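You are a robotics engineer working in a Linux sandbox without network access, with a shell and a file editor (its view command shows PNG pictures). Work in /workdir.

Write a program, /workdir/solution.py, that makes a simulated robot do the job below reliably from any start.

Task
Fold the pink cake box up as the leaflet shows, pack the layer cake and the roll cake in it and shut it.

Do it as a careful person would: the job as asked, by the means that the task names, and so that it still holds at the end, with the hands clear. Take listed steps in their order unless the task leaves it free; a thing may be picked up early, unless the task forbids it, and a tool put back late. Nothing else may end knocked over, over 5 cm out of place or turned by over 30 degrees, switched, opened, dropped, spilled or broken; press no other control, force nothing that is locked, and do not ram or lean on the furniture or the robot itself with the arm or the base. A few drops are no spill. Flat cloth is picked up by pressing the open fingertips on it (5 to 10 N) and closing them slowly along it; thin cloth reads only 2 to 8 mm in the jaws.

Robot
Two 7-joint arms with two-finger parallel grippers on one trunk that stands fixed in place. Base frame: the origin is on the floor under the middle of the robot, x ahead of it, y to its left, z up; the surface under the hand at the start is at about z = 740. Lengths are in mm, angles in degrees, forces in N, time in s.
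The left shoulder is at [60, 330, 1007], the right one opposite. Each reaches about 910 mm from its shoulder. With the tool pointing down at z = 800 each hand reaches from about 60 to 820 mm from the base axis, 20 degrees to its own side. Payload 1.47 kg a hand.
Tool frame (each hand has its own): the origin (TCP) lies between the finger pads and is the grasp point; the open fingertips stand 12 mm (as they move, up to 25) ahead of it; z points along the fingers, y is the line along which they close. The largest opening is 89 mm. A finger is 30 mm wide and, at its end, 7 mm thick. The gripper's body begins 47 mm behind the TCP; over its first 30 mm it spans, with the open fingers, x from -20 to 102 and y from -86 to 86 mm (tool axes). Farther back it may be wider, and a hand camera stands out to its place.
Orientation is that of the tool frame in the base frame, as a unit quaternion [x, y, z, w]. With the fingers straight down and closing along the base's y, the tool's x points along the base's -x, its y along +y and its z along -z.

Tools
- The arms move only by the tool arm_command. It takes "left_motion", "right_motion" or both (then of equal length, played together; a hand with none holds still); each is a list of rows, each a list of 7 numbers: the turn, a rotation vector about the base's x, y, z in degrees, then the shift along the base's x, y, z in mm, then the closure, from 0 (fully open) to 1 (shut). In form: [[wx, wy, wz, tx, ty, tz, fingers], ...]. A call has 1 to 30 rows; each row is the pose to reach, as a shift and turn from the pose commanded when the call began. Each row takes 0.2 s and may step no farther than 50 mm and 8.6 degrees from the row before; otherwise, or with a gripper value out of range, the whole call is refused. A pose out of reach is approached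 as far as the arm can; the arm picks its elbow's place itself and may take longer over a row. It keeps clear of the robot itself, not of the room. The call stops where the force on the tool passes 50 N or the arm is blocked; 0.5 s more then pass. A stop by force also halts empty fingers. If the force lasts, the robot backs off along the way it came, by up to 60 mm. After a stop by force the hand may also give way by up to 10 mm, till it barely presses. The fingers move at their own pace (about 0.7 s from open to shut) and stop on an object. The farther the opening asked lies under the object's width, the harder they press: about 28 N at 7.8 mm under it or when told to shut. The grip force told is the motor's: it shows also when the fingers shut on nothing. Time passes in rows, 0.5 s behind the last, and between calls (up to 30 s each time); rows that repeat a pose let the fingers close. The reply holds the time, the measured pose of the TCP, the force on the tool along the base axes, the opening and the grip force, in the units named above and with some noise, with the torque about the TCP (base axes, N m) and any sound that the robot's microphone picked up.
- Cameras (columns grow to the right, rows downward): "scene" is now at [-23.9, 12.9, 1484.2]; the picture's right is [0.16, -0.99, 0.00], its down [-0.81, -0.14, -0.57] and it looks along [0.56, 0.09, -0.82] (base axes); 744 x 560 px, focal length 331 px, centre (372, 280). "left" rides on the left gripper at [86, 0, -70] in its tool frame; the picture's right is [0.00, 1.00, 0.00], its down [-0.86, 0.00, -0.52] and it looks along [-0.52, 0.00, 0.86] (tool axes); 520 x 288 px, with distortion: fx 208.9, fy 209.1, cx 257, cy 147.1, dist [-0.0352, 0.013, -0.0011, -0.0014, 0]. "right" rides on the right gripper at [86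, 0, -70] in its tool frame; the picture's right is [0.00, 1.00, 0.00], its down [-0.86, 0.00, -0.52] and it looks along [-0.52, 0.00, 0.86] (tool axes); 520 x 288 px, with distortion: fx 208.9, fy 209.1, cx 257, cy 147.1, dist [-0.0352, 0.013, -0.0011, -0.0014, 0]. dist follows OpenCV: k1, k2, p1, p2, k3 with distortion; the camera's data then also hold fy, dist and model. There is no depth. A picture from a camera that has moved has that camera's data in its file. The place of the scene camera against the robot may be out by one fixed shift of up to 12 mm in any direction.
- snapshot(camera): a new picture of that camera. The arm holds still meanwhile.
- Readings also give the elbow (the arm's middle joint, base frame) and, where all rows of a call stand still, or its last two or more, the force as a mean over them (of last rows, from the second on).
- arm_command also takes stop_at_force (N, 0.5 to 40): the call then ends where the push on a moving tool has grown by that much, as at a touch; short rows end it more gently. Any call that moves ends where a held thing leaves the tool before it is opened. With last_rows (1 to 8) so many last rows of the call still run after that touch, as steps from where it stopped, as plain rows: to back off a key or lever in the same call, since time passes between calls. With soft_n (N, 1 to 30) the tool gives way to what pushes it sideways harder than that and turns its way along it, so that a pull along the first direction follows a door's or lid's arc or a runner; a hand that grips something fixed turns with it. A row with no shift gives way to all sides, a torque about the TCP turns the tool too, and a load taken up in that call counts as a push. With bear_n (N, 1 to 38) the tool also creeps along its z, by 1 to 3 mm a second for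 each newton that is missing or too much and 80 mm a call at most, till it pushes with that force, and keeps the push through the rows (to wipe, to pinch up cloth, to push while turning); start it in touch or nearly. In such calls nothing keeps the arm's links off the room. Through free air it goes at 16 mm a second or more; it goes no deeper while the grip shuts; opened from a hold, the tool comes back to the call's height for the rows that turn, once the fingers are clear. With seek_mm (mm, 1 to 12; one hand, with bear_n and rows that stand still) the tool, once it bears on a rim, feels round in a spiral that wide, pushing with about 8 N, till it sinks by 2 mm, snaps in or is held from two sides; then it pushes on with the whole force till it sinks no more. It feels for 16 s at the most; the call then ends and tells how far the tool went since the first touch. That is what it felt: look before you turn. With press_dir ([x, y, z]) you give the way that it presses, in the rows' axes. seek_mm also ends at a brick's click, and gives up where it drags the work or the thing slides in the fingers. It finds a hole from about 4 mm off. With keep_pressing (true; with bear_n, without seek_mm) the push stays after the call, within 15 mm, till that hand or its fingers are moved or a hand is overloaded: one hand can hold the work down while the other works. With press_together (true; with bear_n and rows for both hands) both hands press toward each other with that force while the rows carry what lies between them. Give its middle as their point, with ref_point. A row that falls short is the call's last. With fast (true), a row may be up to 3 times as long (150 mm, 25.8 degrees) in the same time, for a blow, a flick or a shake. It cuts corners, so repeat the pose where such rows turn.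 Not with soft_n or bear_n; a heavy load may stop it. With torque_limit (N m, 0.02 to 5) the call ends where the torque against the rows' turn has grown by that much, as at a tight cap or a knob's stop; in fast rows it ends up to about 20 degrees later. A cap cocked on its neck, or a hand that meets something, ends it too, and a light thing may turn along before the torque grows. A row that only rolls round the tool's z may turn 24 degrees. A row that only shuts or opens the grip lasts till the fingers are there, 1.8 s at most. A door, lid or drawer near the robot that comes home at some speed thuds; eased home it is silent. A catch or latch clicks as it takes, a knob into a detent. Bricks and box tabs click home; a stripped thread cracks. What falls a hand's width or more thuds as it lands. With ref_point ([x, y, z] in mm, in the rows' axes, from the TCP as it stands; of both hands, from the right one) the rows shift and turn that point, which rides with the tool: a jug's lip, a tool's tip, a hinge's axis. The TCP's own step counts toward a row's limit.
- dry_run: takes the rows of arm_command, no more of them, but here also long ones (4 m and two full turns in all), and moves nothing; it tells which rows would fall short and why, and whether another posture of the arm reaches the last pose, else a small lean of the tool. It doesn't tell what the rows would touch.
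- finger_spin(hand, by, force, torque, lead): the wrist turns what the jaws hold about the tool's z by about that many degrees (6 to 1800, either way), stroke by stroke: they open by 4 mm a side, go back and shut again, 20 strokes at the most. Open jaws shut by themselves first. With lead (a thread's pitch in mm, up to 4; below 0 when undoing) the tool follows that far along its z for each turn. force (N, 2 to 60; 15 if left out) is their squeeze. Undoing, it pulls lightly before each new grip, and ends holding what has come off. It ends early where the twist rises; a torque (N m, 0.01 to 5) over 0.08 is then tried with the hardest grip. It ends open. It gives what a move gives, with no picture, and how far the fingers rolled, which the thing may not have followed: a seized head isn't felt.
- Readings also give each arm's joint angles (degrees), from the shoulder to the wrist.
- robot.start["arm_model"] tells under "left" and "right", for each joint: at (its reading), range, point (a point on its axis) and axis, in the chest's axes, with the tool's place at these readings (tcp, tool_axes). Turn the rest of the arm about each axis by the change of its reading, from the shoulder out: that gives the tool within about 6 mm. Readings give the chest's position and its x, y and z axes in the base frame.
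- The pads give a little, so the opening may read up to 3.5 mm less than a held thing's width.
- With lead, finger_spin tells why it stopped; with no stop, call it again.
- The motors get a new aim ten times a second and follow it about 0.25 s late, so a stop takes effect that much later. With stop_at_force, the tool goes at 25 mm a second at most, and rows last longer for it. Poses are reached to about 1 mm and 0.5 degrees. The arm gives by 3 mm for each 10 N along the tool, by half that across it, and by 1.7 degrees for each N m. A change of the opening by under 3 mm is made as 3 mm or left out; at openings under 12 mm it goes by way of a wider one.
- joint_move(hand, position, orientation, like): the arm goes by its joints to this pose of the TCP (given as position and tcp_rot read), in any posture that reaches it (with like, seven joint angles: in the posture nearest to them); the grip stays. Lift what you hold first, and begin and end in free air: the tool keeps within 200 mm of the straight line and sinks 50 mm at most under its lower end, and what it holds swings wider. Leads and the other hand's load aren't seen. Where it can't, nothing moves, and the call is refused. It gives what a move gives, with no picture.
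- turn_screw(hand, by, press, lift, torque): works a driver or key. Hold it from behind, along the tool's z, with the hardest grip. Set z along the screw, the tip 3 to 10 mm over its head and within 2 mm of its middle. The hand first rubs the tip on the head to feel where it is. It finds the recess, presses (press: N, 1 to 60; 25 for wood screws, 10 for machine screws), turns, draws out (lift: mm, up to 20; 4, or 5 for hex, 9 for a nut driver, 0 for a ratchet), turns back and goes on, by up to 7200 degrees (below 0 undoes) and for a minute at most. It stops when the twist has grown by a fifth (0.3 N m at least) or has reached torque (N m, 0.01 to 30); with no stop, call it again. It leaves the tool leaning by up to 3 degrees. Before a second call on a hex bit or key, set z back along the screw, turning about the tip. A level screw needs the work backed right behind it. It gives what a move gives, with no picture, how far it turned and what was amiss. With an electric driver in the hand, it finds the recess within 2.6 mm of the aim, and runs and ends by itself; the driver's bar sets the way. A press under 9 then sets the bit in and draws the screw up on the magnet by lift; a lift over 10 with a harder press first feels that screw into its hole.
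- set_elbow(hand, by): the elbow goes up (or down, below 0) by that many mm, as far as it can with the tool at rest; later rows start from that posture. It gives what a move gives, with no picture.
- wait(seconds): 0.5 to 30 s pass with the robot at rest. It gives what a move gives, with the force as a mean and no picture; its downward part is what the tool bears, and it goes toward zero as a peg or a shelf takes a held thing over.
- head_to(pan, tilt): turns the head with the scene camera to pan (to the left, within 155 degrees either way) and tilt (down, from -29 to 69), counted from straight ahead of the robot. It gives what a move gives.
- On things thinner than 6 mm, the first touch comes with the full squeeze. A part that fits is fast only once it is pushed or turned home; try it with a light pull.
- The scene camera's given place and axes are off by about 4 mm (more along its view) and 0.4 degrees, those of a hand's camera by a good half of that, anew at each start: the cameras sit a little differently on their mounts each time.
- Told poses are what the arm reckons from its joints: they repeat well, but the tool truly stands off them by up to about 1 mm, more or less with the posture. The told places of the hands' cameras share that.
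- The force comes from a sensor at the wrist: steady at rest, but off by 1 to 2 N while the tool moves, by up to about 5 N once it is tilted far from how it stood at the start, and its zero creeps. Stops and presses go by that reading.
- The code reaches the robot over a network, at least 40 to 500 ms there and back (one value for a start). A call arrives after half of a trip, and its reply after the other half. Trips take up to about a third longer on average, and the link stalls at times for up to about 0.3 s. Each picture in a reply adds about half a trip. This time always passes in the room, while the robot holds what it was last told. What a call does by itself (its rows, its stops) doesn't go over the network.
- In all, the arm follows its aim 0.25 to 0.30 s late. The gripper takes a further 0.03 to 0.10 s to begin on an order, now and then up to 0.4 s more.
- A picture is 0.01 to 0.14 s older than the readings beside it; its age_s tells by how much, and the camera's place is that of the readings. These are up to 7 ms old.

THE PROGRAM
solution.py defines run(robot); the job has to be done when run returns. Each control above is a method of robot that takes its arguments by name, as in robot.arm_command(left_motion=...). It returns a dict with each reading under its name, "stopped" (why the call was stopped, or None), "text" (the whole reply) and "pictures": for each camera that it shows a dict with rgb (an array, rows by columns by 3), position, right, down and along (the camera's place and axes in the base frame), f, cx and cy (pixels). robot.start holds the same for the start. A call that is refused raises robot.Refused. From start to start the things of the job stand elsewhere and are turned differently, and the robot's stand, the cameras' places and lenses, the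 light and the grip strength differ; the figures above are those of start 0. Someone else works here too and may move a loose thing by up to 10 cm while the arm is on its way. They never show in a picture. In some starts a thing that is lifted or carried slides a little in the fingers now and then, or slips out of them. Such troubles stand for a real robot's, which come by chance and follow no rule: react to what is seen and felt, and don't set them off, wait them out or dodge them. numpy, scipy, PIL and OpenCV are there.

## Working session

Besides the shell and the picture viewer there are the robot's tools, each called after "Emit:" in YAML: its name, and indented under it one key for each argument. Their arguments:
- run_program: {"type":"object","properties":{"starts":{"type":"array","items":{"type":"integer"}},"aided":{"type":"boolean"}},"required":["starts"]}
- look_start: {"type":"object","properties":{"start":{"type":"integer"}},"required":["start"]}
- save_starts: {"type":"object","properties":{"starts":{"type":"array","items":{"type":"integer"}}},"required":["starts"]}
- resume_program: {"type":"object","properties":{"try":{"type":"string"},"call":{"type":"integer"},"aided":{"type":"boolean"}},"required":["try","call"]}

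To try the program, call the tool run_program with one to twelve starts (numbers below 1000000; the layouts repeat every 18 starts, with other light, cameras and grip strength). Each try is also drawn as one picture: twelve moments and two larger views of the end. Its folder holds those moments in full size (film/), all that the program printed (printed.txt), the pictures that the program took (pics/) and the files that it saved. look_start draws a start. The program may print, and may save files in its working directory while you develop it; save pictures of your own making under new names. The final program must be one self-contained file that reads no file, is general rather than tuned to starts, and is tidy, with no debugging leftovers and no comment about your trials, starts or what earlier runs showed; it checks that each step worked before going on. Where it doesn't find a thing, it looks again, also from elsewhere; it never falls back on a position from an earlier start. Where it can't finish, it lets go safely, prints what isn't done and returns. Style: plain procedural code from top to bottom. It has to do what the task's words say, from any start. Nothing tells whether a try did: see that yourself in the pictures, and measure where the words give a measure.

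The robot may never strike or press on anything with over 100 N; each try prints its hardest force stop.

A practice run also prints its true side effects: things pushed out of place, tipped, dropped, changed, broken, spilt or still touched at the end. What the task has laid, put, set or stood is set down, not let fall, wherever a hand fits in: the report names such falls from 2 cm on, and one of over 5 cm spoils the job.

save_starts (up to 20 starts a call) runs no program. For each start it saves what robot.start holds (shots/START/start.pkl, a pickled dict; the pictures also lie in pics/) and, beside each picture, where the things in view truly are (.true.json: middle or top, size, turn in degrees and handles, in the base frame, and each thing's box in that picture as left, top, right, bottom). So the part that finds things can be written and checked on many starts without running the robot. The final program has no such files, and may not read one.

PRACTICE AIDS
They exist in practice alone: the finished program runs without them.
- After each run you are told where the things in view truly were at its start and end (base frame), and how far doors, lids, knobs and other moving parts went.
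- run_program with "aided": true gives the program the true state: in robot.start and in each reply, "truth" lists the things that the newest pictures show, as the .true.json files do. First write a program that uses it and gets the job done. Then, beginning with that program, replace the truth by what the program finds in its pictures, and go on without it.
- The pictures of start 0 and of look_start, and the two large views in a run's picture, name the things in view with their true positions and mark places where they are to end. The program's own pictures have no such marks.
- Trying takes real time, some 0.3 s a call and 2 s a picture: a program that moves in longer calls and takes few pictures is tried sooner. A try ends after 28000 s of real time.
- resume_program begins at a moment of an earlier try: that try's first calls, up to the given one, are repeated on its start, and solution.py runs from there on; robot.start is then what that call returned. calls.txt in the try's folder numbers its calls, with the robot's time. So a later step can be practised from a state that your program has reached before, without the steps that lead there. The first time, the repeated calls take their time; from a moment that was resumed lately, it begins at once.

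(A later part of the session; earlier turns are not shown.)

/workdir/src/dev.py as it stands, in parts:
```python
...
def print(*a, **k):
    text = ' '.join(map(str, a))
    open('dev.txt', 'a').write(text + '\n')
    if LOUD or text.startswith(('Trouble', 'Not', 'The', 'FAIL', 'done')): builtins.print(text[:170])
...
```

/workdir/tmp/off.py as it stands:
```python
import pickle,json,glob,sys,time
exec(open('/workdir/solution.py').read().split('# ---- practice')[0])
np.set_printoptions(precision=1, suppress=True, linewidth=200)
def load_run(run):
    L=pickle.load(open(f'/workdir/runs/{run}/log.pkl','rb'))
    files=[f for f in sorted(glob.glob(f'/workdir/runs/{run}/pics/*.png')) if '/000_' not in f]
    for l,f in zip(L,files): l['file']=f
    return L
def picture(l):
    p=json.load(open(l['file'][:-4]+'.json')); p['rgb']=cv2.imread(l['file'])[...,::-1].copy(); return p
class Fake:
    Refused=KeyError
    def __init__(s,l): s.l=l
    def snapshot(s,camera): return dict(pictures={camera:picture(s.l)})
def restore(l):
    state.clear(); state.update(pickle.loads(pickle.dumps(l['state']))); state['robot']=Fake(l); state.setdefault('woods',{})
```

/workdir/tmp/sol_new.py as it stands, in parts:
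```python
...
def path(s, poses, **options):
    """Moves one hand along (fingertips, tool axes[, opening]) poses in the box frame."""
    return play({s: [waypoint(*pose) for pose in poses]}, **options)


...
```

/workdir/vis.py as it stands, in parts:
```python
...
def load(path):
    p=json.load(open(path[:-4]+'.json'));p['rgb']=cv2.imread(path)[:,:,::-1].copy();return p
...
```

```bash
cd /workdir; cat src/a_geom.py src/b_arm.py src/c_eyes.py
```

```text
"""Folds a roll-end cake box from its flat blank, packs two cakes in it and shuts it.

Places on the box are given in its own frame: u toward the lid, v to the left, h up from
the table, with the origin under the middle of its base. A side s is +1 (left) or -1 (right).
"""
import re

import cv2
import numpy as np
from scipy.spatial.transform import Rotation

TABLE = 740.0
HAND = {1: 'left', -1: 'right'}
state = {}


def vec(*numbers):
    return np.array(numbers, float)


def unit(v):
    return np.asarray(v, float) / np.linalg.norm(v)


def rot(axis, degrees):
    return cv2.Rodrigues(unit(axis) * np.radians(degrees))[0]


def turn(degrees):
    return rot((0, 0, 1), degrees)


def cos_sin(degrees):
    return np.cos(np.radians(degrees)), np.sin(np.radians(degrees))


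# ---------------------------------------------------------------- the blank

def both_sides(half):
    return np.vstack([half, half[::-1] * (1, -1)])


def blank_panels():
    """Name: (parent, point on the crease, crease direction, outline in the flat blank)."""
    panels = {
        'base': (None, None, None, both_sides(vec((-63.6, 95.8), (63.6, 95.8)))),
        'front': ('base', (-63.6, 0), (0, 1),
                  both_sides(vec((-63.6, 93.4), (-121.5, 93.4), (-121.5, 10), (-114, 7), (-111.5, 0)))),
        'back': ('base', (63.6, 0), (0, -1), both_sides(vec((63.6, 93.4), (121.5, 93.4)))),
        'lid': ('back', (121.5, 0), (0, -1), both_sides(vec((121.5, 87.5), (245.7, 87.5)))),
        'tuck': ('lid', (245.7, 0), (0, -1), both_sides(vec((245.7, 84), (280, 84), (293, 77), (299, 62)))),
    }
    ear = vec((65, 93.4), (66, 150), (70, 153.5), (104, 153.5), (118, 128), (120.5, 93.4))
    wing = vec((123, 87.5), (129, 105), (143, 119), (160, 130), (176, 137.5), (224, 137.5), (242, 87.5))
    for s, side in HAND.items():
        for name, parent, v, outline in (
                ('front ear', 'front', 93.4, ear * (-1, 1)),
                ('back ear', 'back', 93.4, ear),
                ('wing', 'lid', 87.5, wing),
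                ('outer', 'base', 95.8, vec((-64.5, 95.8), (-64.5, 153.8), (64.5, 153.8), (64.5, 95.8))),
                ('top', side + ' outer', 153.8, vec((-61, 153.8), (-61, 158.6), (61, 158.6), (61, 153.8))),
                ('inner', side + ' top', 158.6, vec((-61, 158.6), (-58.5, 215.5), (58.5, 215.5), (61, 158.6)))):
            panels[side + ' ' + name] = (parent, (0, s * v), (s, 0), outline * (1, s))
    return panels


PANELS = blank_panels()


def panel_frames(folds):
    """Turn and shift of each panel in the box frame, for these fold angles."""
    frames = {'base': (np.eye(3), vec(0, 0, 1))}
    for name, (parent, point, axis, _) in PANELS.items():
        if parent and folds.get(name):
            R0, t0 = frames[parent]
            R, p = rot((*axis, 0), folds[name]), vec(*point, 0)
            frames[name] = (R0 @ R, t0 + R0 @ (p - R @ p))
        elif parent:
            frames[name] = frames[parent]
    return frames


def on_panel(name, folds, u, v):
    """Where a point of the flat blank lies once folded, and the axes of its panel."""
    R, t = panel_frames(folds)[name]
    return R @ vec(u, v, 0) + t, R


def box_faces(pose, folds):
    """The panels' outlines in the base frame, for a box at pose (x, y, yaw)."""
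    B, centre = turn(pose[2]), vec(pose[0], pose[1], TABLE)
    return [PANELS[name][3] @ (B @ R)[:, :2].T + (B @ t + centre) for name, (R, t) in panel_frames(folds).items()]


# ---------------------------------------------------------------- the arms

JOINT_POINTS = vec((0, 0, 0), (0, 0, 0), (0, 0, 293), (52.5, 0, 293), (-25, 0, 635.5), (-25, 0, 635.5), (-101, 0, 732.5))
JOINT_RANGE = vec((-172, -113, -172, 0, -172, -92, -172), (172, 115, 172, 178, 172, 175, 172))


def call(control, **arguments):
    state['reading'] = getattr(state['robot'], control)(**arguments)
    return state['reading']


def reading(s, name):
    return state['reading'][HAND[s] + '_' + name]


def measured(s):
    return vec(*reading(s, 'position')), Rotation.from_quat(reading(s, 'tcp_rot')).as_matrix()


def resync(s):
    state[s] = (*measured(s), state[s][2])


def tip_ahead(opening):
    """How far the fingertips stand ahead of the TCP."""
    return np.sqrt(55 ** 2 - (opening / 2 - 9) ** 2) - 29.84


def tips_height(s):
    return measured(s)[0][2] - tip_ahead(reading(s, 'gripper_width')) - TABLE


def grip_force(s):
    return np.mean([call('wait', seconds=0.5)[HAND[s] + '_gripper_force'] for _ in range(3)])


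def holds_cake(s):
    return reading(s, 'gripper_width') > 20 and grip_force(s) > 0.6


def down(yaw=0, pitch=0, roll=0):
    """Tool pointing down with its x toward yaw, then pitched and rolled about its own axes."""
    return turn(yaw) @ np.diag((1., -1, -1)) @ rot((0, 1, 0), pitch) @ rot((1, 0, 0), roll)


def lean(yaw, toward_u=0, toward_v=0):
    """Tool pointing down with its x toward yaw, its body leaning by these angles."""
    slope = np.tan(np.radians((toward_u, toward_v)))
    tilt = np.degrees(np.arctan(np.hypot(*slope)))
    return rot((-slope[1], slope[0], 0), tilt) @ down(yaw) if tilt else down(yaw)


def waypoint(tip, R, opening=0, pose=None):
    """TCP pose that brings the middle of the fingertips to a place in the box frame."""
    x, y, yaw = state['pose'] if pose is None else pose
    R = turn(yaw) @ R
    return vec(x, y, TABLE) + turn(yaw) @ vec(*tip) - R[:, 2] * tip_ahead(opening), R, opening


def rotation_between(first, second):
    return Rotation.from_matrix(second @ first.T).as_rotvec()


def rows_through(paths, mm, deg):
    """Cuts the hands' paths into rows of at most mm and deg, in step with each other."""
    rows, last = [], {s: state[s] for s in paths}
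    for goals in zip(*paths.values()):
        goals = dict(zip(paths, goals))
        turns = {s: rotation_between(last[s][1], goals[s][1]) for s in paths}
        count = int(np.ceil(max(max(np.linalg.norm(goals[s][0] - last[s][0]) / mm,
                                    np.degrees(np.linalg.norm(turns[s])) / deg, 0.5) for s in paths) - 1e-6))
        for t in np.arange(1, count + 1) / count:
            rows.append({s: (last[s][0] + t * (goals[s][0] - last[s][0]),
                             Rotation.from_rotvec(t * turns[s]).as_matrix() @ last[s][1], goals[s][2]) for s in paths})
        last = goals
    return rows


def play(paths, mm=40, deg=8, hold=0, loaded=False, **options):
    """Moves the hands along {side: TCP waypoints}. True if a touch ended the move."""
    rows = rows_through(paths, mm, deg)
    rows += rows[-1:] * hold
    while rows:
        part, rows = rows[:30], rows[30:]
        motions = {HAND[s] + '_motion': [
            [*np.degrees(rotation_between(state[s][1], row[s][1])).tolist(),
             *(row[s][0] - state[s][0]).tolist(), float(1 - row[s][2] / 89)] for row in part] for s in paths}
        stopped = call('arm_command', **motions, **options)['stopped']
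        state.update(part[-1])
        if not stopped and all(np.linalg.norm(measured(s)[0] - state[s][0]) < 12 for s in paths):
            continue
        for s in paths:
            resync(s)
        if stopped and 'as much as was asked' in stopped:
            return True
        if 'left the tool' not in (stopped or '') or (loaded and not any(map(holds_cake, paths))):
            raise RuntimeError(stopped or 'a hand fell short of its pose')
        # Fingers that slide off a flap, or a soft grip that wavers, also count as a thing leaving the tool: carry on.
        rest = part[int(re.search(r'row (\d+)', stopped).group(1)) - 1:] + rows
        rows = rows_through({s: [row[s] for row in rest] for s in paths}, mm, deg)
    return False


def path(s, poses, **options):
    """Moves one hand along (fingertips, tool axes[, opening]) poses in the box frame."""
    return play({s: [waypoint(*pose) for pose in poses]}, **options)


def shift(s, offset, opening=None, **options):
    position, R = measured(s)
    return play({s: [(position + offset, R, state[s][2] if opening is None else opening)]}, **options)


def forward(s, angles):
    """The TCP's pose and the joints' points and axes for these joint angles."""
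    R, t, points, axes = np.eye(3), vec(60, 330 * s, 1007), [], []
    for i, point in enumerate(JOINT_POINTS):
        axis = vec(0, 1, 0) if i % 2 else vec(0, 0, -s)
        points.append(R @ point + t)
        axes.append(R @ axis)
        step = rot(axis, angles[i])
        t, R = R @ (point - step @ point) + t, R @ step
    return R @ vec(-101, 0, 882.3) + t, R @ np.diag((-1., -1, 1)), np.array(points), np.array(axes)


def posture(s, position, R):
    """Elbow-up joint angles for a pose, as far from the twisting joints' limits as can be."""
    found = []
    for wrist in (0, 110, -110):
        angles = vec(-s * np.degrees(np.arctan2(position[1] - 330 * s, position[0] - 60)), 10, 0, 110, 0, 60, wrist)
        for n in range(80):
            tcp, axes_now, points, axes = forward(s, angles)
            error = np.r_[(position - tcp) / 300, rotation_between(axes_now, R)]
            J = np.vstack([np.cross(axes, tcp - points).T / 300, axes.T])
            inverse = J.T @ np.linalg.inv(J @ J.T + 1e-3 * np.eye(6))
            relax = -np.radians(angles) * vec(0, 0, 0.2, 0, 0.06, 0, 0.02) * (n < 70)
            step = inverse @ (error - J @ relax) + relax
            angles = np.clip(angles + np.degrees(step / max(1, np.abs(step).max() / 0.4)), *JOINT_RANGE)
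        found.append((3e4 * np.linalg.norm(error) + np.abs(angles) @ vec(0, 0, 1, 0, 0.5, 0, 0.3), angles.tolist()))
    return min(found)[1]


def swing(s, goal):
    """Goes through free air by the joints, which also brings the arm into a good posture."""
    position, R, _ = goal
    call('joint_move', hand=HAND[s], position=position.tolist(),
         orientation=Rotation.from_matrix(R).as_quat().tolist(), like=posture(s, position, R))
    resync(s)


def park_pose(s):
    x, y, _ = state['pose']
    return waypoint((max(x - 20, 310), y + s * 250, 170), down(), 0, (0, 0, 0))


def aside_pose(s):
    return vec(310, s * 440, 1000), down(), 0


def park(*sides):
    """Takes the hands up beside the box. An arm that has wound itself up is set right farther out."""
    play({s: [park_pose(s)] for s in sides})
    for s in sides:
        if np.linalg.norm(measured(s)[0] - state[s][0]) > 2:
            resync(s)  # After a touch the commanded pose is only known to within the arm's give.
        if np.abs(vec(*reading(s, 'joint angles')) - posture(s, *measured(s))).max() > 70:
            play({s: [aside_pose(s)]})
            swing(s, aside_pose(s))
            play({s: [park_pose(s)]})


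def stand_aside():
    """Takes both hands out of the scene camera's view of the table."""
    for s in HAND:
        if np.linalg.norm(measured(s)[0] - aside_pose(s)[0]) > 10:
            swing(s, aside_pose(s))


def press(s, u, v, R, opening, depth):
    """Feels for the card from above and then bears on it by sinking that much deeper."""
    path(s, [((u, v, 14), R, opening)])
    if not path(s, [((u, v, -6), R, opening)], stop_at_force=3):
        raise RuntimeError('nothing was felt under the fingertips')
    shift(s, vec(0, 0, -depth), mm=5)


def retreat():
    """Lets go of whatever the hands hold and takes them out of the way."""
    def back_off(s):
        resync(s)
        if state[s][0][2] < TABLE + 200:
            if reading(s, 'gripper_width') > 0.8:
                shift(s, vec(0, 0, 0), max(45, min(state[s][2] + 12, 89)), hold=4)
            shift(s, -60 * measured(s)[1][:, 2], mm=20)
            shift(s, vec(0, 0, max(0, TABLE + 240 - measured(s)[0][2])))
        shift(s, vec(0, 0, 0), 0)

    for move in (back_off, lambda s: swing(s, aside_pose(s))):
        for s in sorted(HAND, key=lambda s: -s * measured(s)[0][1]):
            try:
                move(s)
            except (RuntimeError, state['robot'].Refused) as trouble:
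                print('The', HAND[s], 'hand could not move away freely:', trouble)


# ---------------------------------------------------------------- seeing

FINE = 3
WOOD = vec(0.26, -0.36)


def wood_hue(hues):
    wood = WOOD
    for _ in range(4):
        alike = hues[np.linalg.norm(hues - wood, axis=2) < 0.17]
        wood = np.median(alike, axis=0) if len(alike) > 400 else wood
    return wood


def develop(picture, woods):
    """A picture freed of distortion, with how much each pixel looks like each thing (-1 to 1).

    The table's hue in all pictures of this camera so far (woods) tells its colour cast.
    """
    K = vec((picture['f'], 0, picture['cx']), (0, picture.get('fy', picture['f']), picture['cy']), (0, 0, 1))
    rgb = cv2.undistort(picture['rgb'], K, vec(*picture.get('dist', (0, 0, 0, 0, 0))))
    light = np.log(cv2.GaussianBlur(rgb.astype(np.float32), (0, 0), 0.8) + 4)
    hues = light[..., ::2] - light[..., 1:2]
    woods.append(wood_hue(hues[::3, ::3]))
    red, blue = np.moveaxis(np.float32(hues + WOOD - np.median(woods, axis=0)), 2, 0)
    lit = (light[..., 0] - 3.8) / 0.3
    # Where the red is burnt out, too little of it doesn't tell against pink.
    pink = np.maximum((red + 0.6 * blue - 0.12) / 0.1, np.minimum((light[..., 0] - 5.53) / 0.05, 0))
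    likeness = {
        'card': [(blue + 0.13) / 0.2, pink, (0.55 - red + blue) / 0.2, (0.68 - red) / 0.15, lit],
        'layer cake': [(red + blue - 0.78) / 0.25, (blue - 0.04) / 0.1],
        'roll cake': [(-red - 0.6 * blue - 0.24) / 0.12, (-0.25 - blue) / 0.15]}
    view = {name: np.clip(np.min(tests, axis=0), -1, 1) for name, tests in likeness.items()}
    for name in CAKE_HEIGHT:
        # A cake tells neither for nor against the box, nor glare for or against a cake.
        view['card'] = np.maximum(view['card'], np.minimum(view[name], 0))
        view[name] = np.maximum(view[name], np.clip((light[..., 1] - 4.85) / 0.2, -1, 0))
    view.update(warmth=red - blue, K=K, eye=vec(*picture['position']),
                axes=np.column_stack([picture['right'], picture['down'], picture['along']]))
    return view


def project(view, points):
    local = (points - view['eye']) @ view['axes']
    return (local[..., :2] / np.maximum(local[..., 2:], 10)) @ view['K'][:2, :2] + view['K'][:2, 2]


def sample(view, thing, points):
    pixels = project(view, points).astype(np.float32)
    return cv2.remap(view[thing], pixels[..., 0], pixels[..., 1], cv2.INTER_LINEAR, borderValue=0)


def cover_counter(view, thing, faces):
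    """A function that sums the likeness under the silhouette of faces near the given ones."""
    pixels = project(view, np.vstack(faces))
    size = view[thing].shape[::-1]
    low = np.clip(pixels.min(0) - 45, 0, np.subtract(size, 2)).astype(int)
    high = np.clip(pixels.max(0) + 45, low + 2, size).astype(int)
    patch = cv2.resize(view[thing][low[1]:high[1], low[0]:high[0]], None, fx=FINE, fy=FINE)
    ends = np.cumsum([len(face) for face in faces])[:-1]

    def cover(faces):
        corners = (project(view, np.vstack(faces)) - low + 0.5) * FINE - 0.5
        mask = np.zeros(patch.shape, np.uint8)
        for outline in np.split(np.int32(np.round(np.clip(corners, -2e4, 2e4) * 16)), ends):
            cv2.fillPoly(mask, [outline], 1, shift=4)
        count = cv2.countNonZero(mask)
        return cv2.mean(patch, mask)[0] * count / FINE ** 2, count / FINE ** 2
    return cover


def climb(worth, start, steps, halvings=5):
    """Pattern search for the highest worth, along single and paired directions."""
    best, top = vec(*start), worth(vec(*start))
    single = np.diag(vec(*steps))
    paired = [single[i] + s * single[j] for i in range(min(3, len(best))) for j in range(i + 1, len(best)) for s in (1, -1)]
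    for scale in 0.5 ** np.arange(halvings + 1):
        for sweep in range(12):
            before = top
            for direction in list(single) + (paired if sweep else []):
                for sign in (scale, -scale):
                    while (value := worth(best + sign * direction)) > top:
                        best, top = best + sign * direction, value
            if sweep and top - before < 0.5:
                break
    return best


def fit(view, thing, shape, start, steps, pull=0):
    """Fits shape(numbers) to the view; also tells the likeness under its silhouette, summed and as a mean."""
    cover = cover_counter(view, thing, shape(vec(*start)))
    best = climb(lambda numbers: cover(shape(numbers))[0] - np.sum(pull * np.abs(numbers - start)), start, steps)
    worth, pixels = cover(shape(best))
    return best, worth, worth / max(pixels, 1)


def search(view, thing, spots, guess, span, swing_by):
    """The (x, y, yaw) near a guess at which most of these spots have the thing's colour."""
    shifts = np.mgrid[-span[0]:span[0] + 1:8, -span[1]:span[1] + 1:8, 0:1].reshape(3, -1).T + vec(*guess[:2], 0)
    found = []
    for yaw in guess[2] + np.arange(-swing_by, swing_by + 1, 6):
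        worth = sample(view, thing, shifts[:, None] + spots @ turn(yaw).T).sum(1)
        found.append((worth.max(), *shifts[worth.argmax(), :2], yaw))
    return vec(*max(found)[1:])
```

```bash
cd /workdir; cat src/d_find.py; ls runs | tail -80 | tr '\n' ' '; ls runs/14[2-5]* -d
```

```text
# ---------------------------------------------------------------- finding things

CAKE_HEIGHT = {'layer cake': 34, 'roll cake': 35}
CAKE_SIZE, BOARD_SIZE, BOARD_HEIGHT = vec(140, 42), vec(180, 100), 12
BOX_SEEN, CAKE_SEEN = 0.08, 0.2


def photograph(camera):
    view = develop(state['robot'].snapshot(camera=camera)['pictures'][camera], state['woods'].setdefault(camera, []))
    if camera == 'scene':
        correct(view, state['correction'])
    else:
        view['card'][165:, 225:295] = view['card'][225:, 190:330] = view['card'][250:] = 0  # The hand itself.
    return view


def correct(view, correction):
    view['eye'], view['axes'] = view['eye'] + correction[:3], turn(correction[3]) @ view['axes']
    return view


def card_spots(folds):
    return np.vstack([face + k * (face.mean(0) - face) for face in box_faces((0, 0, 0), folds) for k in (0.15, 0.5)])


def box_in(view, expected, span=120, swing_by=30):
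    """The box's pose and folds in a view, and how well it fills its silhouette.

    The named folds are tried both as expected and as they were before; the latter must fit clearly better to win.
    """
    names = list(expected)

    def folds(angles):
        return {**state['folds'], **dict(zip(names, angles))}

    def best_fit(angles):
        poses = [search(view, 'card', card_spots(folds(angles)), state['pose'], (span, span), swing_by), state['pose']]
        return max((fit(view, 'card', lambda numbers: box_faces(numbers[:3], folds(numbers[3:])), np.r_[pose, angles],
                        [6, 6, 2] + [16] * len(names), vec(0, 0, 0, *[0.2] * len(names))) for pose in poses),
                   key=lambda result: result[1])
    found = best_fit(list(expected.values()))
    before = best_fit([state['folds'].get(name, 0) for name in names]) if names else found
    numbers, _, filled = before if before[1] > found[1] + 60 else found
    return numbers[:3], folds(numbers[3:]), filled


def views(y):
    """Pictures of the table for as long as they are asked for: twice from the head, then from each hand held at this y."""
    yield photograph('scene')
    stand_aside()
    yield photograph('scene')
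    for s in HAND:
        play({s: [(vec(500, s * y, 1080), down(0, 25), 0)]}, hold=2)
        view = photograph(HAND[s])
        play({s: [aside_pose(s)]})
        yield view


def look(expected=(), span=120, swing_by=30):
    """Updates the box's pose, and the folds that are expected to have changed."""
    for view in views(80):
        pose, folds, filled = box_in(view, dict(expected), span, swing_by)
        if filled > BOX_SEEN:
            state['pose'], state['folds'] = pose, folds
            return
        span, swing_by = 280, 90
    raise RuntimeError('the box is not to be seen')


def table_edge(view, near):
    """The x of the table's front edge: where the colour turns warmer all along a line, from floor to wood."""
    xs, ys = np.arange(175, near[0] - 30), near[1] + np.arange(-280, 280, 4)
    points = np.stack(np.broadcast_arrays(xs[:, None], ys, TABLE), -1)
    warmth = np.where(sample(view, 'card', points) < -0.5, sample(view, 'warmth', points), np.nan)
    steps = np.nansum(np.clip(warmth[10:] - warmth[:-10], -0.4, 0.4), axis=1)
    return xs[5 + np.argmax(np.convolve(steps, np.ones(7), 'same'))]


def survey():
    """Measures the flat blank and the table's edge with a hand camera, and corrects the scene camera by it.

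    Two views from opposite sides cancel the errors of the hand camera's mount.
    """
    s, poses, edges = 1 if state['pose'][1] > 40 else -1, [], []
    above = (*state['pose'][:2], 0)
    for way in (1, -1):
        play({s: [waypoint((30, 0, 240), down(), 0, above), waypoint((30, way * 15, 240), down(90 * way, 6), 0, above)]}, hold=2)
        view = photograph(HAND[s])
        poses.append(box_in(view, {})[0])
        edges.append(table_edge(view, poses[-1]))
    park(s)
    if np.linalg.norm(poses[0] - poses[1]) > 20 or np.ptp(edges) > 60:
        raise RuntimeError('the two views disagree')
    # Glare can hide the wood near the edge, which only ever makes the edge seem farther.
    state['pose'], state['edge'] = np.mean(poses, 0), min(np.mean(edges), min(edges) + 4)
    state['correction'] = np.zeros(4)
    view, faces = photograph('scene'), box_faces(state['pose'], {})
    cover = cover_counter(view, 'card', faces)

    def worth(c):
        return cover([(face - view['eye'] - c[:3]) @ turn(c[3]) + view['eye'] for face in faces])[0] - 0.2 * abs(c[2])
    state['correction'] = climb(worth, np.zeros(4), (4, 4, 4, 0.3))


def cake_faces(name, place):
    """The coloured faces of a cake at (x, y, height of its underside, yaw)."""
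    if name == 'layer cake':
        half, section = 70, vec((-19.5, 31), (-19.5, 34), (19.5, 34), (19.5, 31))
    else:
        half, section = 69, vec(*[(21 * c, 17.5 + 17.5 * n) for c, n in map(cos_sin, range(0, 360, 30))])
    ends = [np.c_[np.full(len(section), end), section] @ turn(place[3]).T + place[:3] for end in (-half, half)]
    return ends + [vec(ends[0][i - 1], ends[0][i], ends[1][i], ends[1][i - 1]) for i in range(len(section))]


def cake_in(view, name, guess, span, rise=0):
    """Where the view shows the cake near the guess, or None. With rise, its height is fitted too."""
    spots = np.mgrid[-60:61:20, -12:13:12, 0:1].reshape(3, -1).T + vec(0, 0, guess[2] + CAKE_HEIGHT[name] - 3)
    x, y, yaw = search(view, name, spots, guess[[0, 1, 3]], span, 90)
    place, _, filled = fit(view, name, lambda p: cake_faces(name, p), (x, y, guess[2], yaw), (4, 4, rise, 3))
    return place if filled > CAKE_SEEN else None


def find_cake(name):
    """Looks for a cake over the whole table."""
    stand_aside()
    for view in views(400):
        place = cake_in(view, name, vec(600, 0, TABLE + BOARD_HEIGHT, 0), (350, 650))
        if place is not None:
            return place
    raise RuntimeError('the %s is not to be seen' % name)


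def gap(points, place, size):
    """Least distance from the points to a rectangle at (x, y, height, yaw); below 0 inside it."""
    out = np.abs((points[:, :2] - place[:2]) @ turn(place[3])[:2, :2]) - size / 2
    return np.min(np.linalg.norm(np.maximum(out, 0), axis=1) + np.minimum(out.max(1), 0))


def area(u_from, u_to, v_from, v_to):
    return np.mgrid[u_from:u_to:30j, v_from:v_to:50j].reshape(2, -1).T


BLANK = np.vstack([np.linspace(panel[3][i - 1], panel[3][i], 12) for panel in PANELS.values() for i in range(len(panel[3]))])


def placed(points, pose):
    return points @ turn(pose[2])[:2, :2].T + pose[:2]


def in_box_frame(point):
    return (point[:2] - state['pose'][:2]) @ turn(state['pose'][2])[:2, :2]


def room(pose, card=BLANK, hands=BLANK):
    """How far the card keeps from the boards, and the hands' low reach from the cakes on them."""
    return min(min(gap(placed(card, pose), board, BOARD_SIZE), gap(placed(hands, pose), board, CAKE_SIZE))
               for board in state['boards'].values())


def roomy_pose(xs, y, leeway, card=BLANK, hands=BLANK):
    """A square pose with room to work in, at the farthest of these x and as near to y as can be."""
    return max((vec(x, y + aside, 0) for x in xs for aside in range(-leeway, leeway + 1, 6)),
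               key=lambda pose: min(room(pose, card, hands), 22) + 0.03 * pose[0] - 0.1 * abs(pose[1] - y))
135_start204 135_start205 135_start206 135_start207 135_start209 135_start210 135_start211 135_start212 135_start213 136_start201 137_start201 138_start201 139_start201 140_start211 141_start201 142_start217 142_start220 142_start221 142_start226 142_start232 142_start233 142_start235 142_start238 142_start239 142_start244 142_start250 142_start251 143_start232 144_start306 144_start307 144_start308 144_start309 144_start310 144_start311 144_start312 144_start313 144_start314 144_start315 145_start314 145_start316 145_start317 145_start318 145_start319 145_start320 145_start321 145_start322 145_start323 145_start326 145_start332 145_start333 146_start322 147_start322 148_start1 148_start11 148_start19 148_start217 148_start24 148_start320 148_start322 148_start4 148_start42 148_start6 149_start11 149_start217 149_start320 149_start322 149_start4 149_start6 150_start11 150_start217 150_start4 150_start6 151_start11 151_start217 151_start4 151_start6 152_start11 152_start217 152_start4 152_start6 runs/142_start217
runs/142_start220
runs/142_start221
runs/142_start226
runs/142_start232
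runs/142_start233
runs/142_start235
runs/142_start238
runs/142_start239
runs/142_start244
runs/142_start250
runs/142_start251
runs/143_start232
runs/144_start306
runs/144_start307
runs/144_start308
runs/144_start309
runs/144_start310
runs/144_start311
runs/144_start312
runs/144_start313
runs/144_start314
runs/144_start315
runs/145_start314
runs/145_start316
runs/145_start317
runs/145_start318
runs/145_start319
runs/145_start320
runs/145_start321
runs/145_start322
runs/145_start323
runs/145_start326
runs/145_start332
runs/145_start333
```

```bash
cd /workdir; cat > tmp/ds.py <<'E'
exec(open('/workdir/tmp/off.py').read())
import os
for run in sorted(glob.glob('runs/14[25]_*'))+sorted(glob.glob('runs/13[0-5]_*')):
    r=run.split('/')[1]
    if not os.path.exists(run+'/log.pkl'): continue
    L=load_run(r)
    s=[ (i,l['task'][9:14],l['camera'][0]) for i,l in enumerate(L) if l['task'].startswith('pack')]
    print(r, len(L), ' '.join('%d%s%s'%(i,t[0].upper(),c) for i,t,c in s))
E
python3 tmp/ds.py | tail -60; python3 - <<'E'
import pickle
L=pickle.load(open('/workdir/runs/145_start319/log.pkl','rb'))
l=[l for l in L if l['task'].startswith('pack')][4]
print(l['true'], l['state'].keys())
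E
```

```text
142_start217 47 23Ls 24Ll 25Ll 26Ll 27Ls 28Ll 29Ls 30Ls 33Rs 34Rr 35Rr 36Rr 37Rs 38Rr 39Rs 40Rs
142_start220 47 23Ls 24Ll 25Ll 26Ll 27Ls 28Ll 29Ls 30Ls 33Rs 34Rr 35Rr 36Rr 37Rs 38Rr 39Rs 40Rs
142_start221 47 23Ls 24Ll 25Ll 26Ll 27Ls 28Ll 29Ls 30Ls 33Rs 34Rr 35Rr 36Rr 37Rs 38Rr 39Rs 40Rs
142_start226 47 23Ls 24Ll 25Ll 26Ll 27Ls 28Ll 29Ls 30Ls 33Rs 34Rr 35Rr 36Rr 37Rs 38Rr 39Rs 40Rs
142_start232 45 25Ls 26Ll 27Ll 28Ll 29Ls 30Ll 31Ls 32Ls 35Rs 36Rr 37Rr 38Rr 39Rs 40Rs 41Rs 42Rs 43Rl 44Rr
142_start233 47 23Ls 24Ll 25Ll 26Ll 27Ls 28Ll 29Ls 30Ls 33Rs 34Rr 35Rr 36Rr 37Rs 38Rr 39Rs 40Rs
142_start235 47 23Ls 24Ll 25Ll 26Ll 27Ls 28Ll 29Ls 30Ls 33Rs 34Rr 35Rr 36Rr 37Rs 38Rr 39Rs 40Rs
142_start238 48 24Ls 25Ll 26Ll 27Ll 28Ls 29Ll 30Ls 31Ls 34Rs 35Rr 36Rr 37Rr 38Rs 39Rr 40Rs 41Rs
142_start239 47 23Ls 24Ll 25Ll 26Ll 27Ls 28Ll 29Ls 30Ls 33Rs 34Rr 35Rr 36Rr 37Rs 38Rr 39Rs 40Rs
142_start244 47 23Ls 24Ll 25Ll 26Ll 27Ls 28Ll 29Ls 30Ls 33Rs 34Rr 35Rr 36Rr 37Rs 38Rr 39Rs 40Rs
142_start250 58 26Ls 27Ll 28Ll 29Ll 30Ls 31Ll 32Ls 33Ls 36Rs 37Rr 38Rr 39Rr 40Rs 41Rr 42Rs 43Rs 44Rs 45Rr 46Rr 47Rr 48Rs 49Rr 50Rs 51Rs
142_start251 47 23Ls 24Ll 25Ll 26Ll 27Ls 28Ll 29Ls 30Ls 33Rs 34Rr 35Rr 36Rr 37Rs 38Rr 39Rs 40Rs
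145_start314 48 24Ls 25Ll 26Ll 27Ll 28Ls 29Ll 30Ls 31Ls 34Rs 35Rr 36Rr 37Rr 38Rs 39Rr 40Rs 41Rs
145_start316 47 23Ls 24Ll 25Ll 26Ll 27Ls 28Ll 29Ls 30Ls 33Rs 34Rr 35Rr 36Rr 37Rs 38Rr 39Rs 40Rs
145_start317 48 24Ls 25Ll 26Ll 27Ll 28Ls 29Ll 30Ls 31Ls 34Rs 35Rr 36Rr 37Rr 38Rs 39Rr 40Rs 41Rs
145_start318 48 24Ls 25Ll 26Ll 27Ll 28Ls 29Ll 30Ls 31Ls 34Rs 35Rr 36Rr 37Rr 38Rs 39Rr 40Rs 41Rs
145_start319 53 26Ls 27Ll 28Ll 29Ll 30Ls 31Ll 32Ls 33Ls 36Rs 37Rr 38Rr 39Rr 40Rs 41Rr 42Rs 43Rs
145_start320 53 23Ls 24Ll 25Ll 26Ll 27Ls 28Ls 29Ls 30Ll 31Ll 32Ll 33Ls 34Ll 35Ls 36Ls 39Rs 40Rr 41Rr 42Rr 43Rs 44Rr 45Rs 46Rs
145_start321 47 23Ls 24Ll 25Ll 26Ll 27Ls 28Ll 29Ls 30Ls 33Rs 34Rr 35Rr 36Rr 37Rs 38Rr 39Rs 40Rs
145_start322 53 23Ls 24Ll 25Ll 26Ll 27Ls 28Ls 29Ls 30Ll 31Ll 32Ll 33Ls 34Ll 35Ls 36Ls 39Rs 40Rr 41Rr 42Rr 43Rs 44Rr 45Rs 46Rs
145_start323 47 23Ls 24Ll 25Ll 26Ll 27Ls 28Ll 29Ls 30Ls 33Rs 34Rr 35Rr 36Rr 37Rs 38Rr 39Rs 40Rs
145_start326 50 26Ls 27Ll 28Ll 29Ll 30Ls 31Ll 32Ls 33Ls 36Rs 37Rr 38Rr 39Rr 40Rs 41Rr 42Rs 43Rs
145_start332 47 23Ls 24Ll 25Ll 26Ll 27Ls 28Ll 29Ls 30Ls 33Rs 34Rr 35Rr 36Rr 37Rs 38Rr 39Rs 40Rs
145_start333 47 23Ls 24Ll 25Ll 26Ll 27Ls 28Ll 29Ls 30Ls 33Rs 34Rr 35Rr 36Rr 37Rs 38Rr 39Rs 40Rs
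130_start8 22 
131_start8 24 
132_start8 22 
133_start8 20 
134_start15 19 
135_start198 47 23Ls 24Ll 25Ll 26Ll 27Ls 28Ll 29Ls 30Ls 33Rs 34Rr 35Rr 36Rr 37Rs 38Rr 39Rs 40Rs
135_start200 50 26Ls 27Ll 28Ll 29Ll 30Ls 31Ll 32Ls 33Ls 36Rs 37Rr 38Rr 39Rr 40Rs 41Rr 42Rs 43Rs
135_start201 52 26Ls 27Ll 28Ll 29Ll 30Ls 31Ll 32Ls 33Ls 38Rs 39Rr 40Rr 41Rr 42Rs 43Rr 44Rs 45Rs
135_start204 48 24Ls 25Ll 26Ll 27Ll 28Ls 29Ll 30Ls 31Ls 34Rs 35Rr 36Rr 37Rr 38Rs 39Rr 40Rs 41Rs
135_start205 51 27Ls 28Ll 29Ll 30Ll 31Ls 32Ll 33Ls 34Ls 37Rs 38Rr 39Rr 40Rr 41Rs 42Rr 43Rs 44Rs
135_start206 48 24Ls 25Ll 26Ll 27Ll 28Ls 29Ll 30Ls 31Ls 34Rs 35Rr 36Rr 37Rr 38Rs 39Rr 40Rs 41Rs
135_start207 47 23Ls 24Ll 25Ll 26Ll 27Ls 28Ll 29Ls 30Ls 33Rs 34Rr 35Rr 36Rr 37Rs 38Rr 39Rs 40Rs
135_start209 48 24Ls 25Ll 26Ll 27Ll 28Ls 29Ll 30Ls 31Ls 34Rs 35Rr 36Rr 37Rr 38Rs 39Rr 40Rs 41Rs
135_start210 50 24Ls 25Ll 26Ll 27Ll 28Ls 29Ll 30Ls 31Ls 36Rs 37Rr 38Rr 39Rr 40Rs 41Rr 42Rs 43Rs
135_start211 58 26Ls 27Ll 28Ll 29Ll 30Ls 31Ll 32Ls 33Ls 36Rs 37Rr 38Rr 39Rr 40Rs 41Rr 42Rs 43Rs 44Rs 45Rr 46Rr 47Rr 48Rs 49Rr 50Rs 51Rs
135_start212 47 23Ls 24Ll 25Ll 26Ll 27Ls 28Ll 29Ls 30Ls 33Rs 34Rr 35Rr 36Rr 37Rs 38Rr 39Rs 40Rs
135_start213 47 23Ls 24Ll 25Ll 26Ll 27Ls 28Ll 29Ls 30Ls 33Rs 34Rr 35Rr 36Rr 37Rs 38Rr 39Rs 40Rs
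{'folds': {'left front ear': 89.6, 'left top': 87.8, 'left outer': 89.5, 'left inner': 91.5, 'left wing': 98.5, 'front': 89.7, 'back': 89.2, 'lid': -1.1, 'tuck': 47.1, 'right front ear': 89.6, 'right inner': 90.6}, 'pose': array([444.,   0.,  -1.]), 'tilt': 0, 'layer cake': array([389., 216., 783.,  88.]), 'roll cake': array([ 637., -280.,  752.,   15.])} dict_keys(['task', 'pose', 'folds', 'correction', 'pushes', 'walled', 'woods', 'packed', 1, -1, 'edge', 'boards'])
```

```bash
cd /workdir; cat > tmp/held.py <<'E'
exec(open('/workdir/tmp/off.py').read())
import os
def held_sets():
    for run in sorted(glob.glob('/workdir/runs/14[25]_*'))+sorted(glob.glob('/workdir/runs/135_*')):
        r=run.split('/')[-1]
        L=load_run(r)
        for i,l in enumerate(L):
            if l['task'].startswith('pack') and l['camera']!='scene' and i>3 and L[i-1]['camera']=='scene' and L[i-2]['camera']==l['camera'] and L[i-2]['task']==l['task'] and L[i-3]['camera']==l['camera']:
                yield r, l['task'][9:], L[i-2], l, L[i-1]
E
cat > tmp/h1.py <<'E'
exec(open('/workdir/tmp/held.py').read())
for name in ('layer cake','roll cake'):
    T=[]
    for r,n,a,b,sc in held_sets():
        if n==name and r[:3]=='145':
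            for l in (a,b):
                im=cv2.imread(l['file'])[:,130:390].copy(); cv2.putText(im,r[-3:],(2,14),0,0.5,(0,255,0),1); T.append(im)
    while len(T)%6: T.append(T[0]*0)
    cv2.imwrite('tmp/m_%s.png'%name[0],np.vstack([np.hstack(T[i:i+6]) for i in range(0,len(T),6)]))
E
python3 tmp/h1.py
```

```text
(no output)
```

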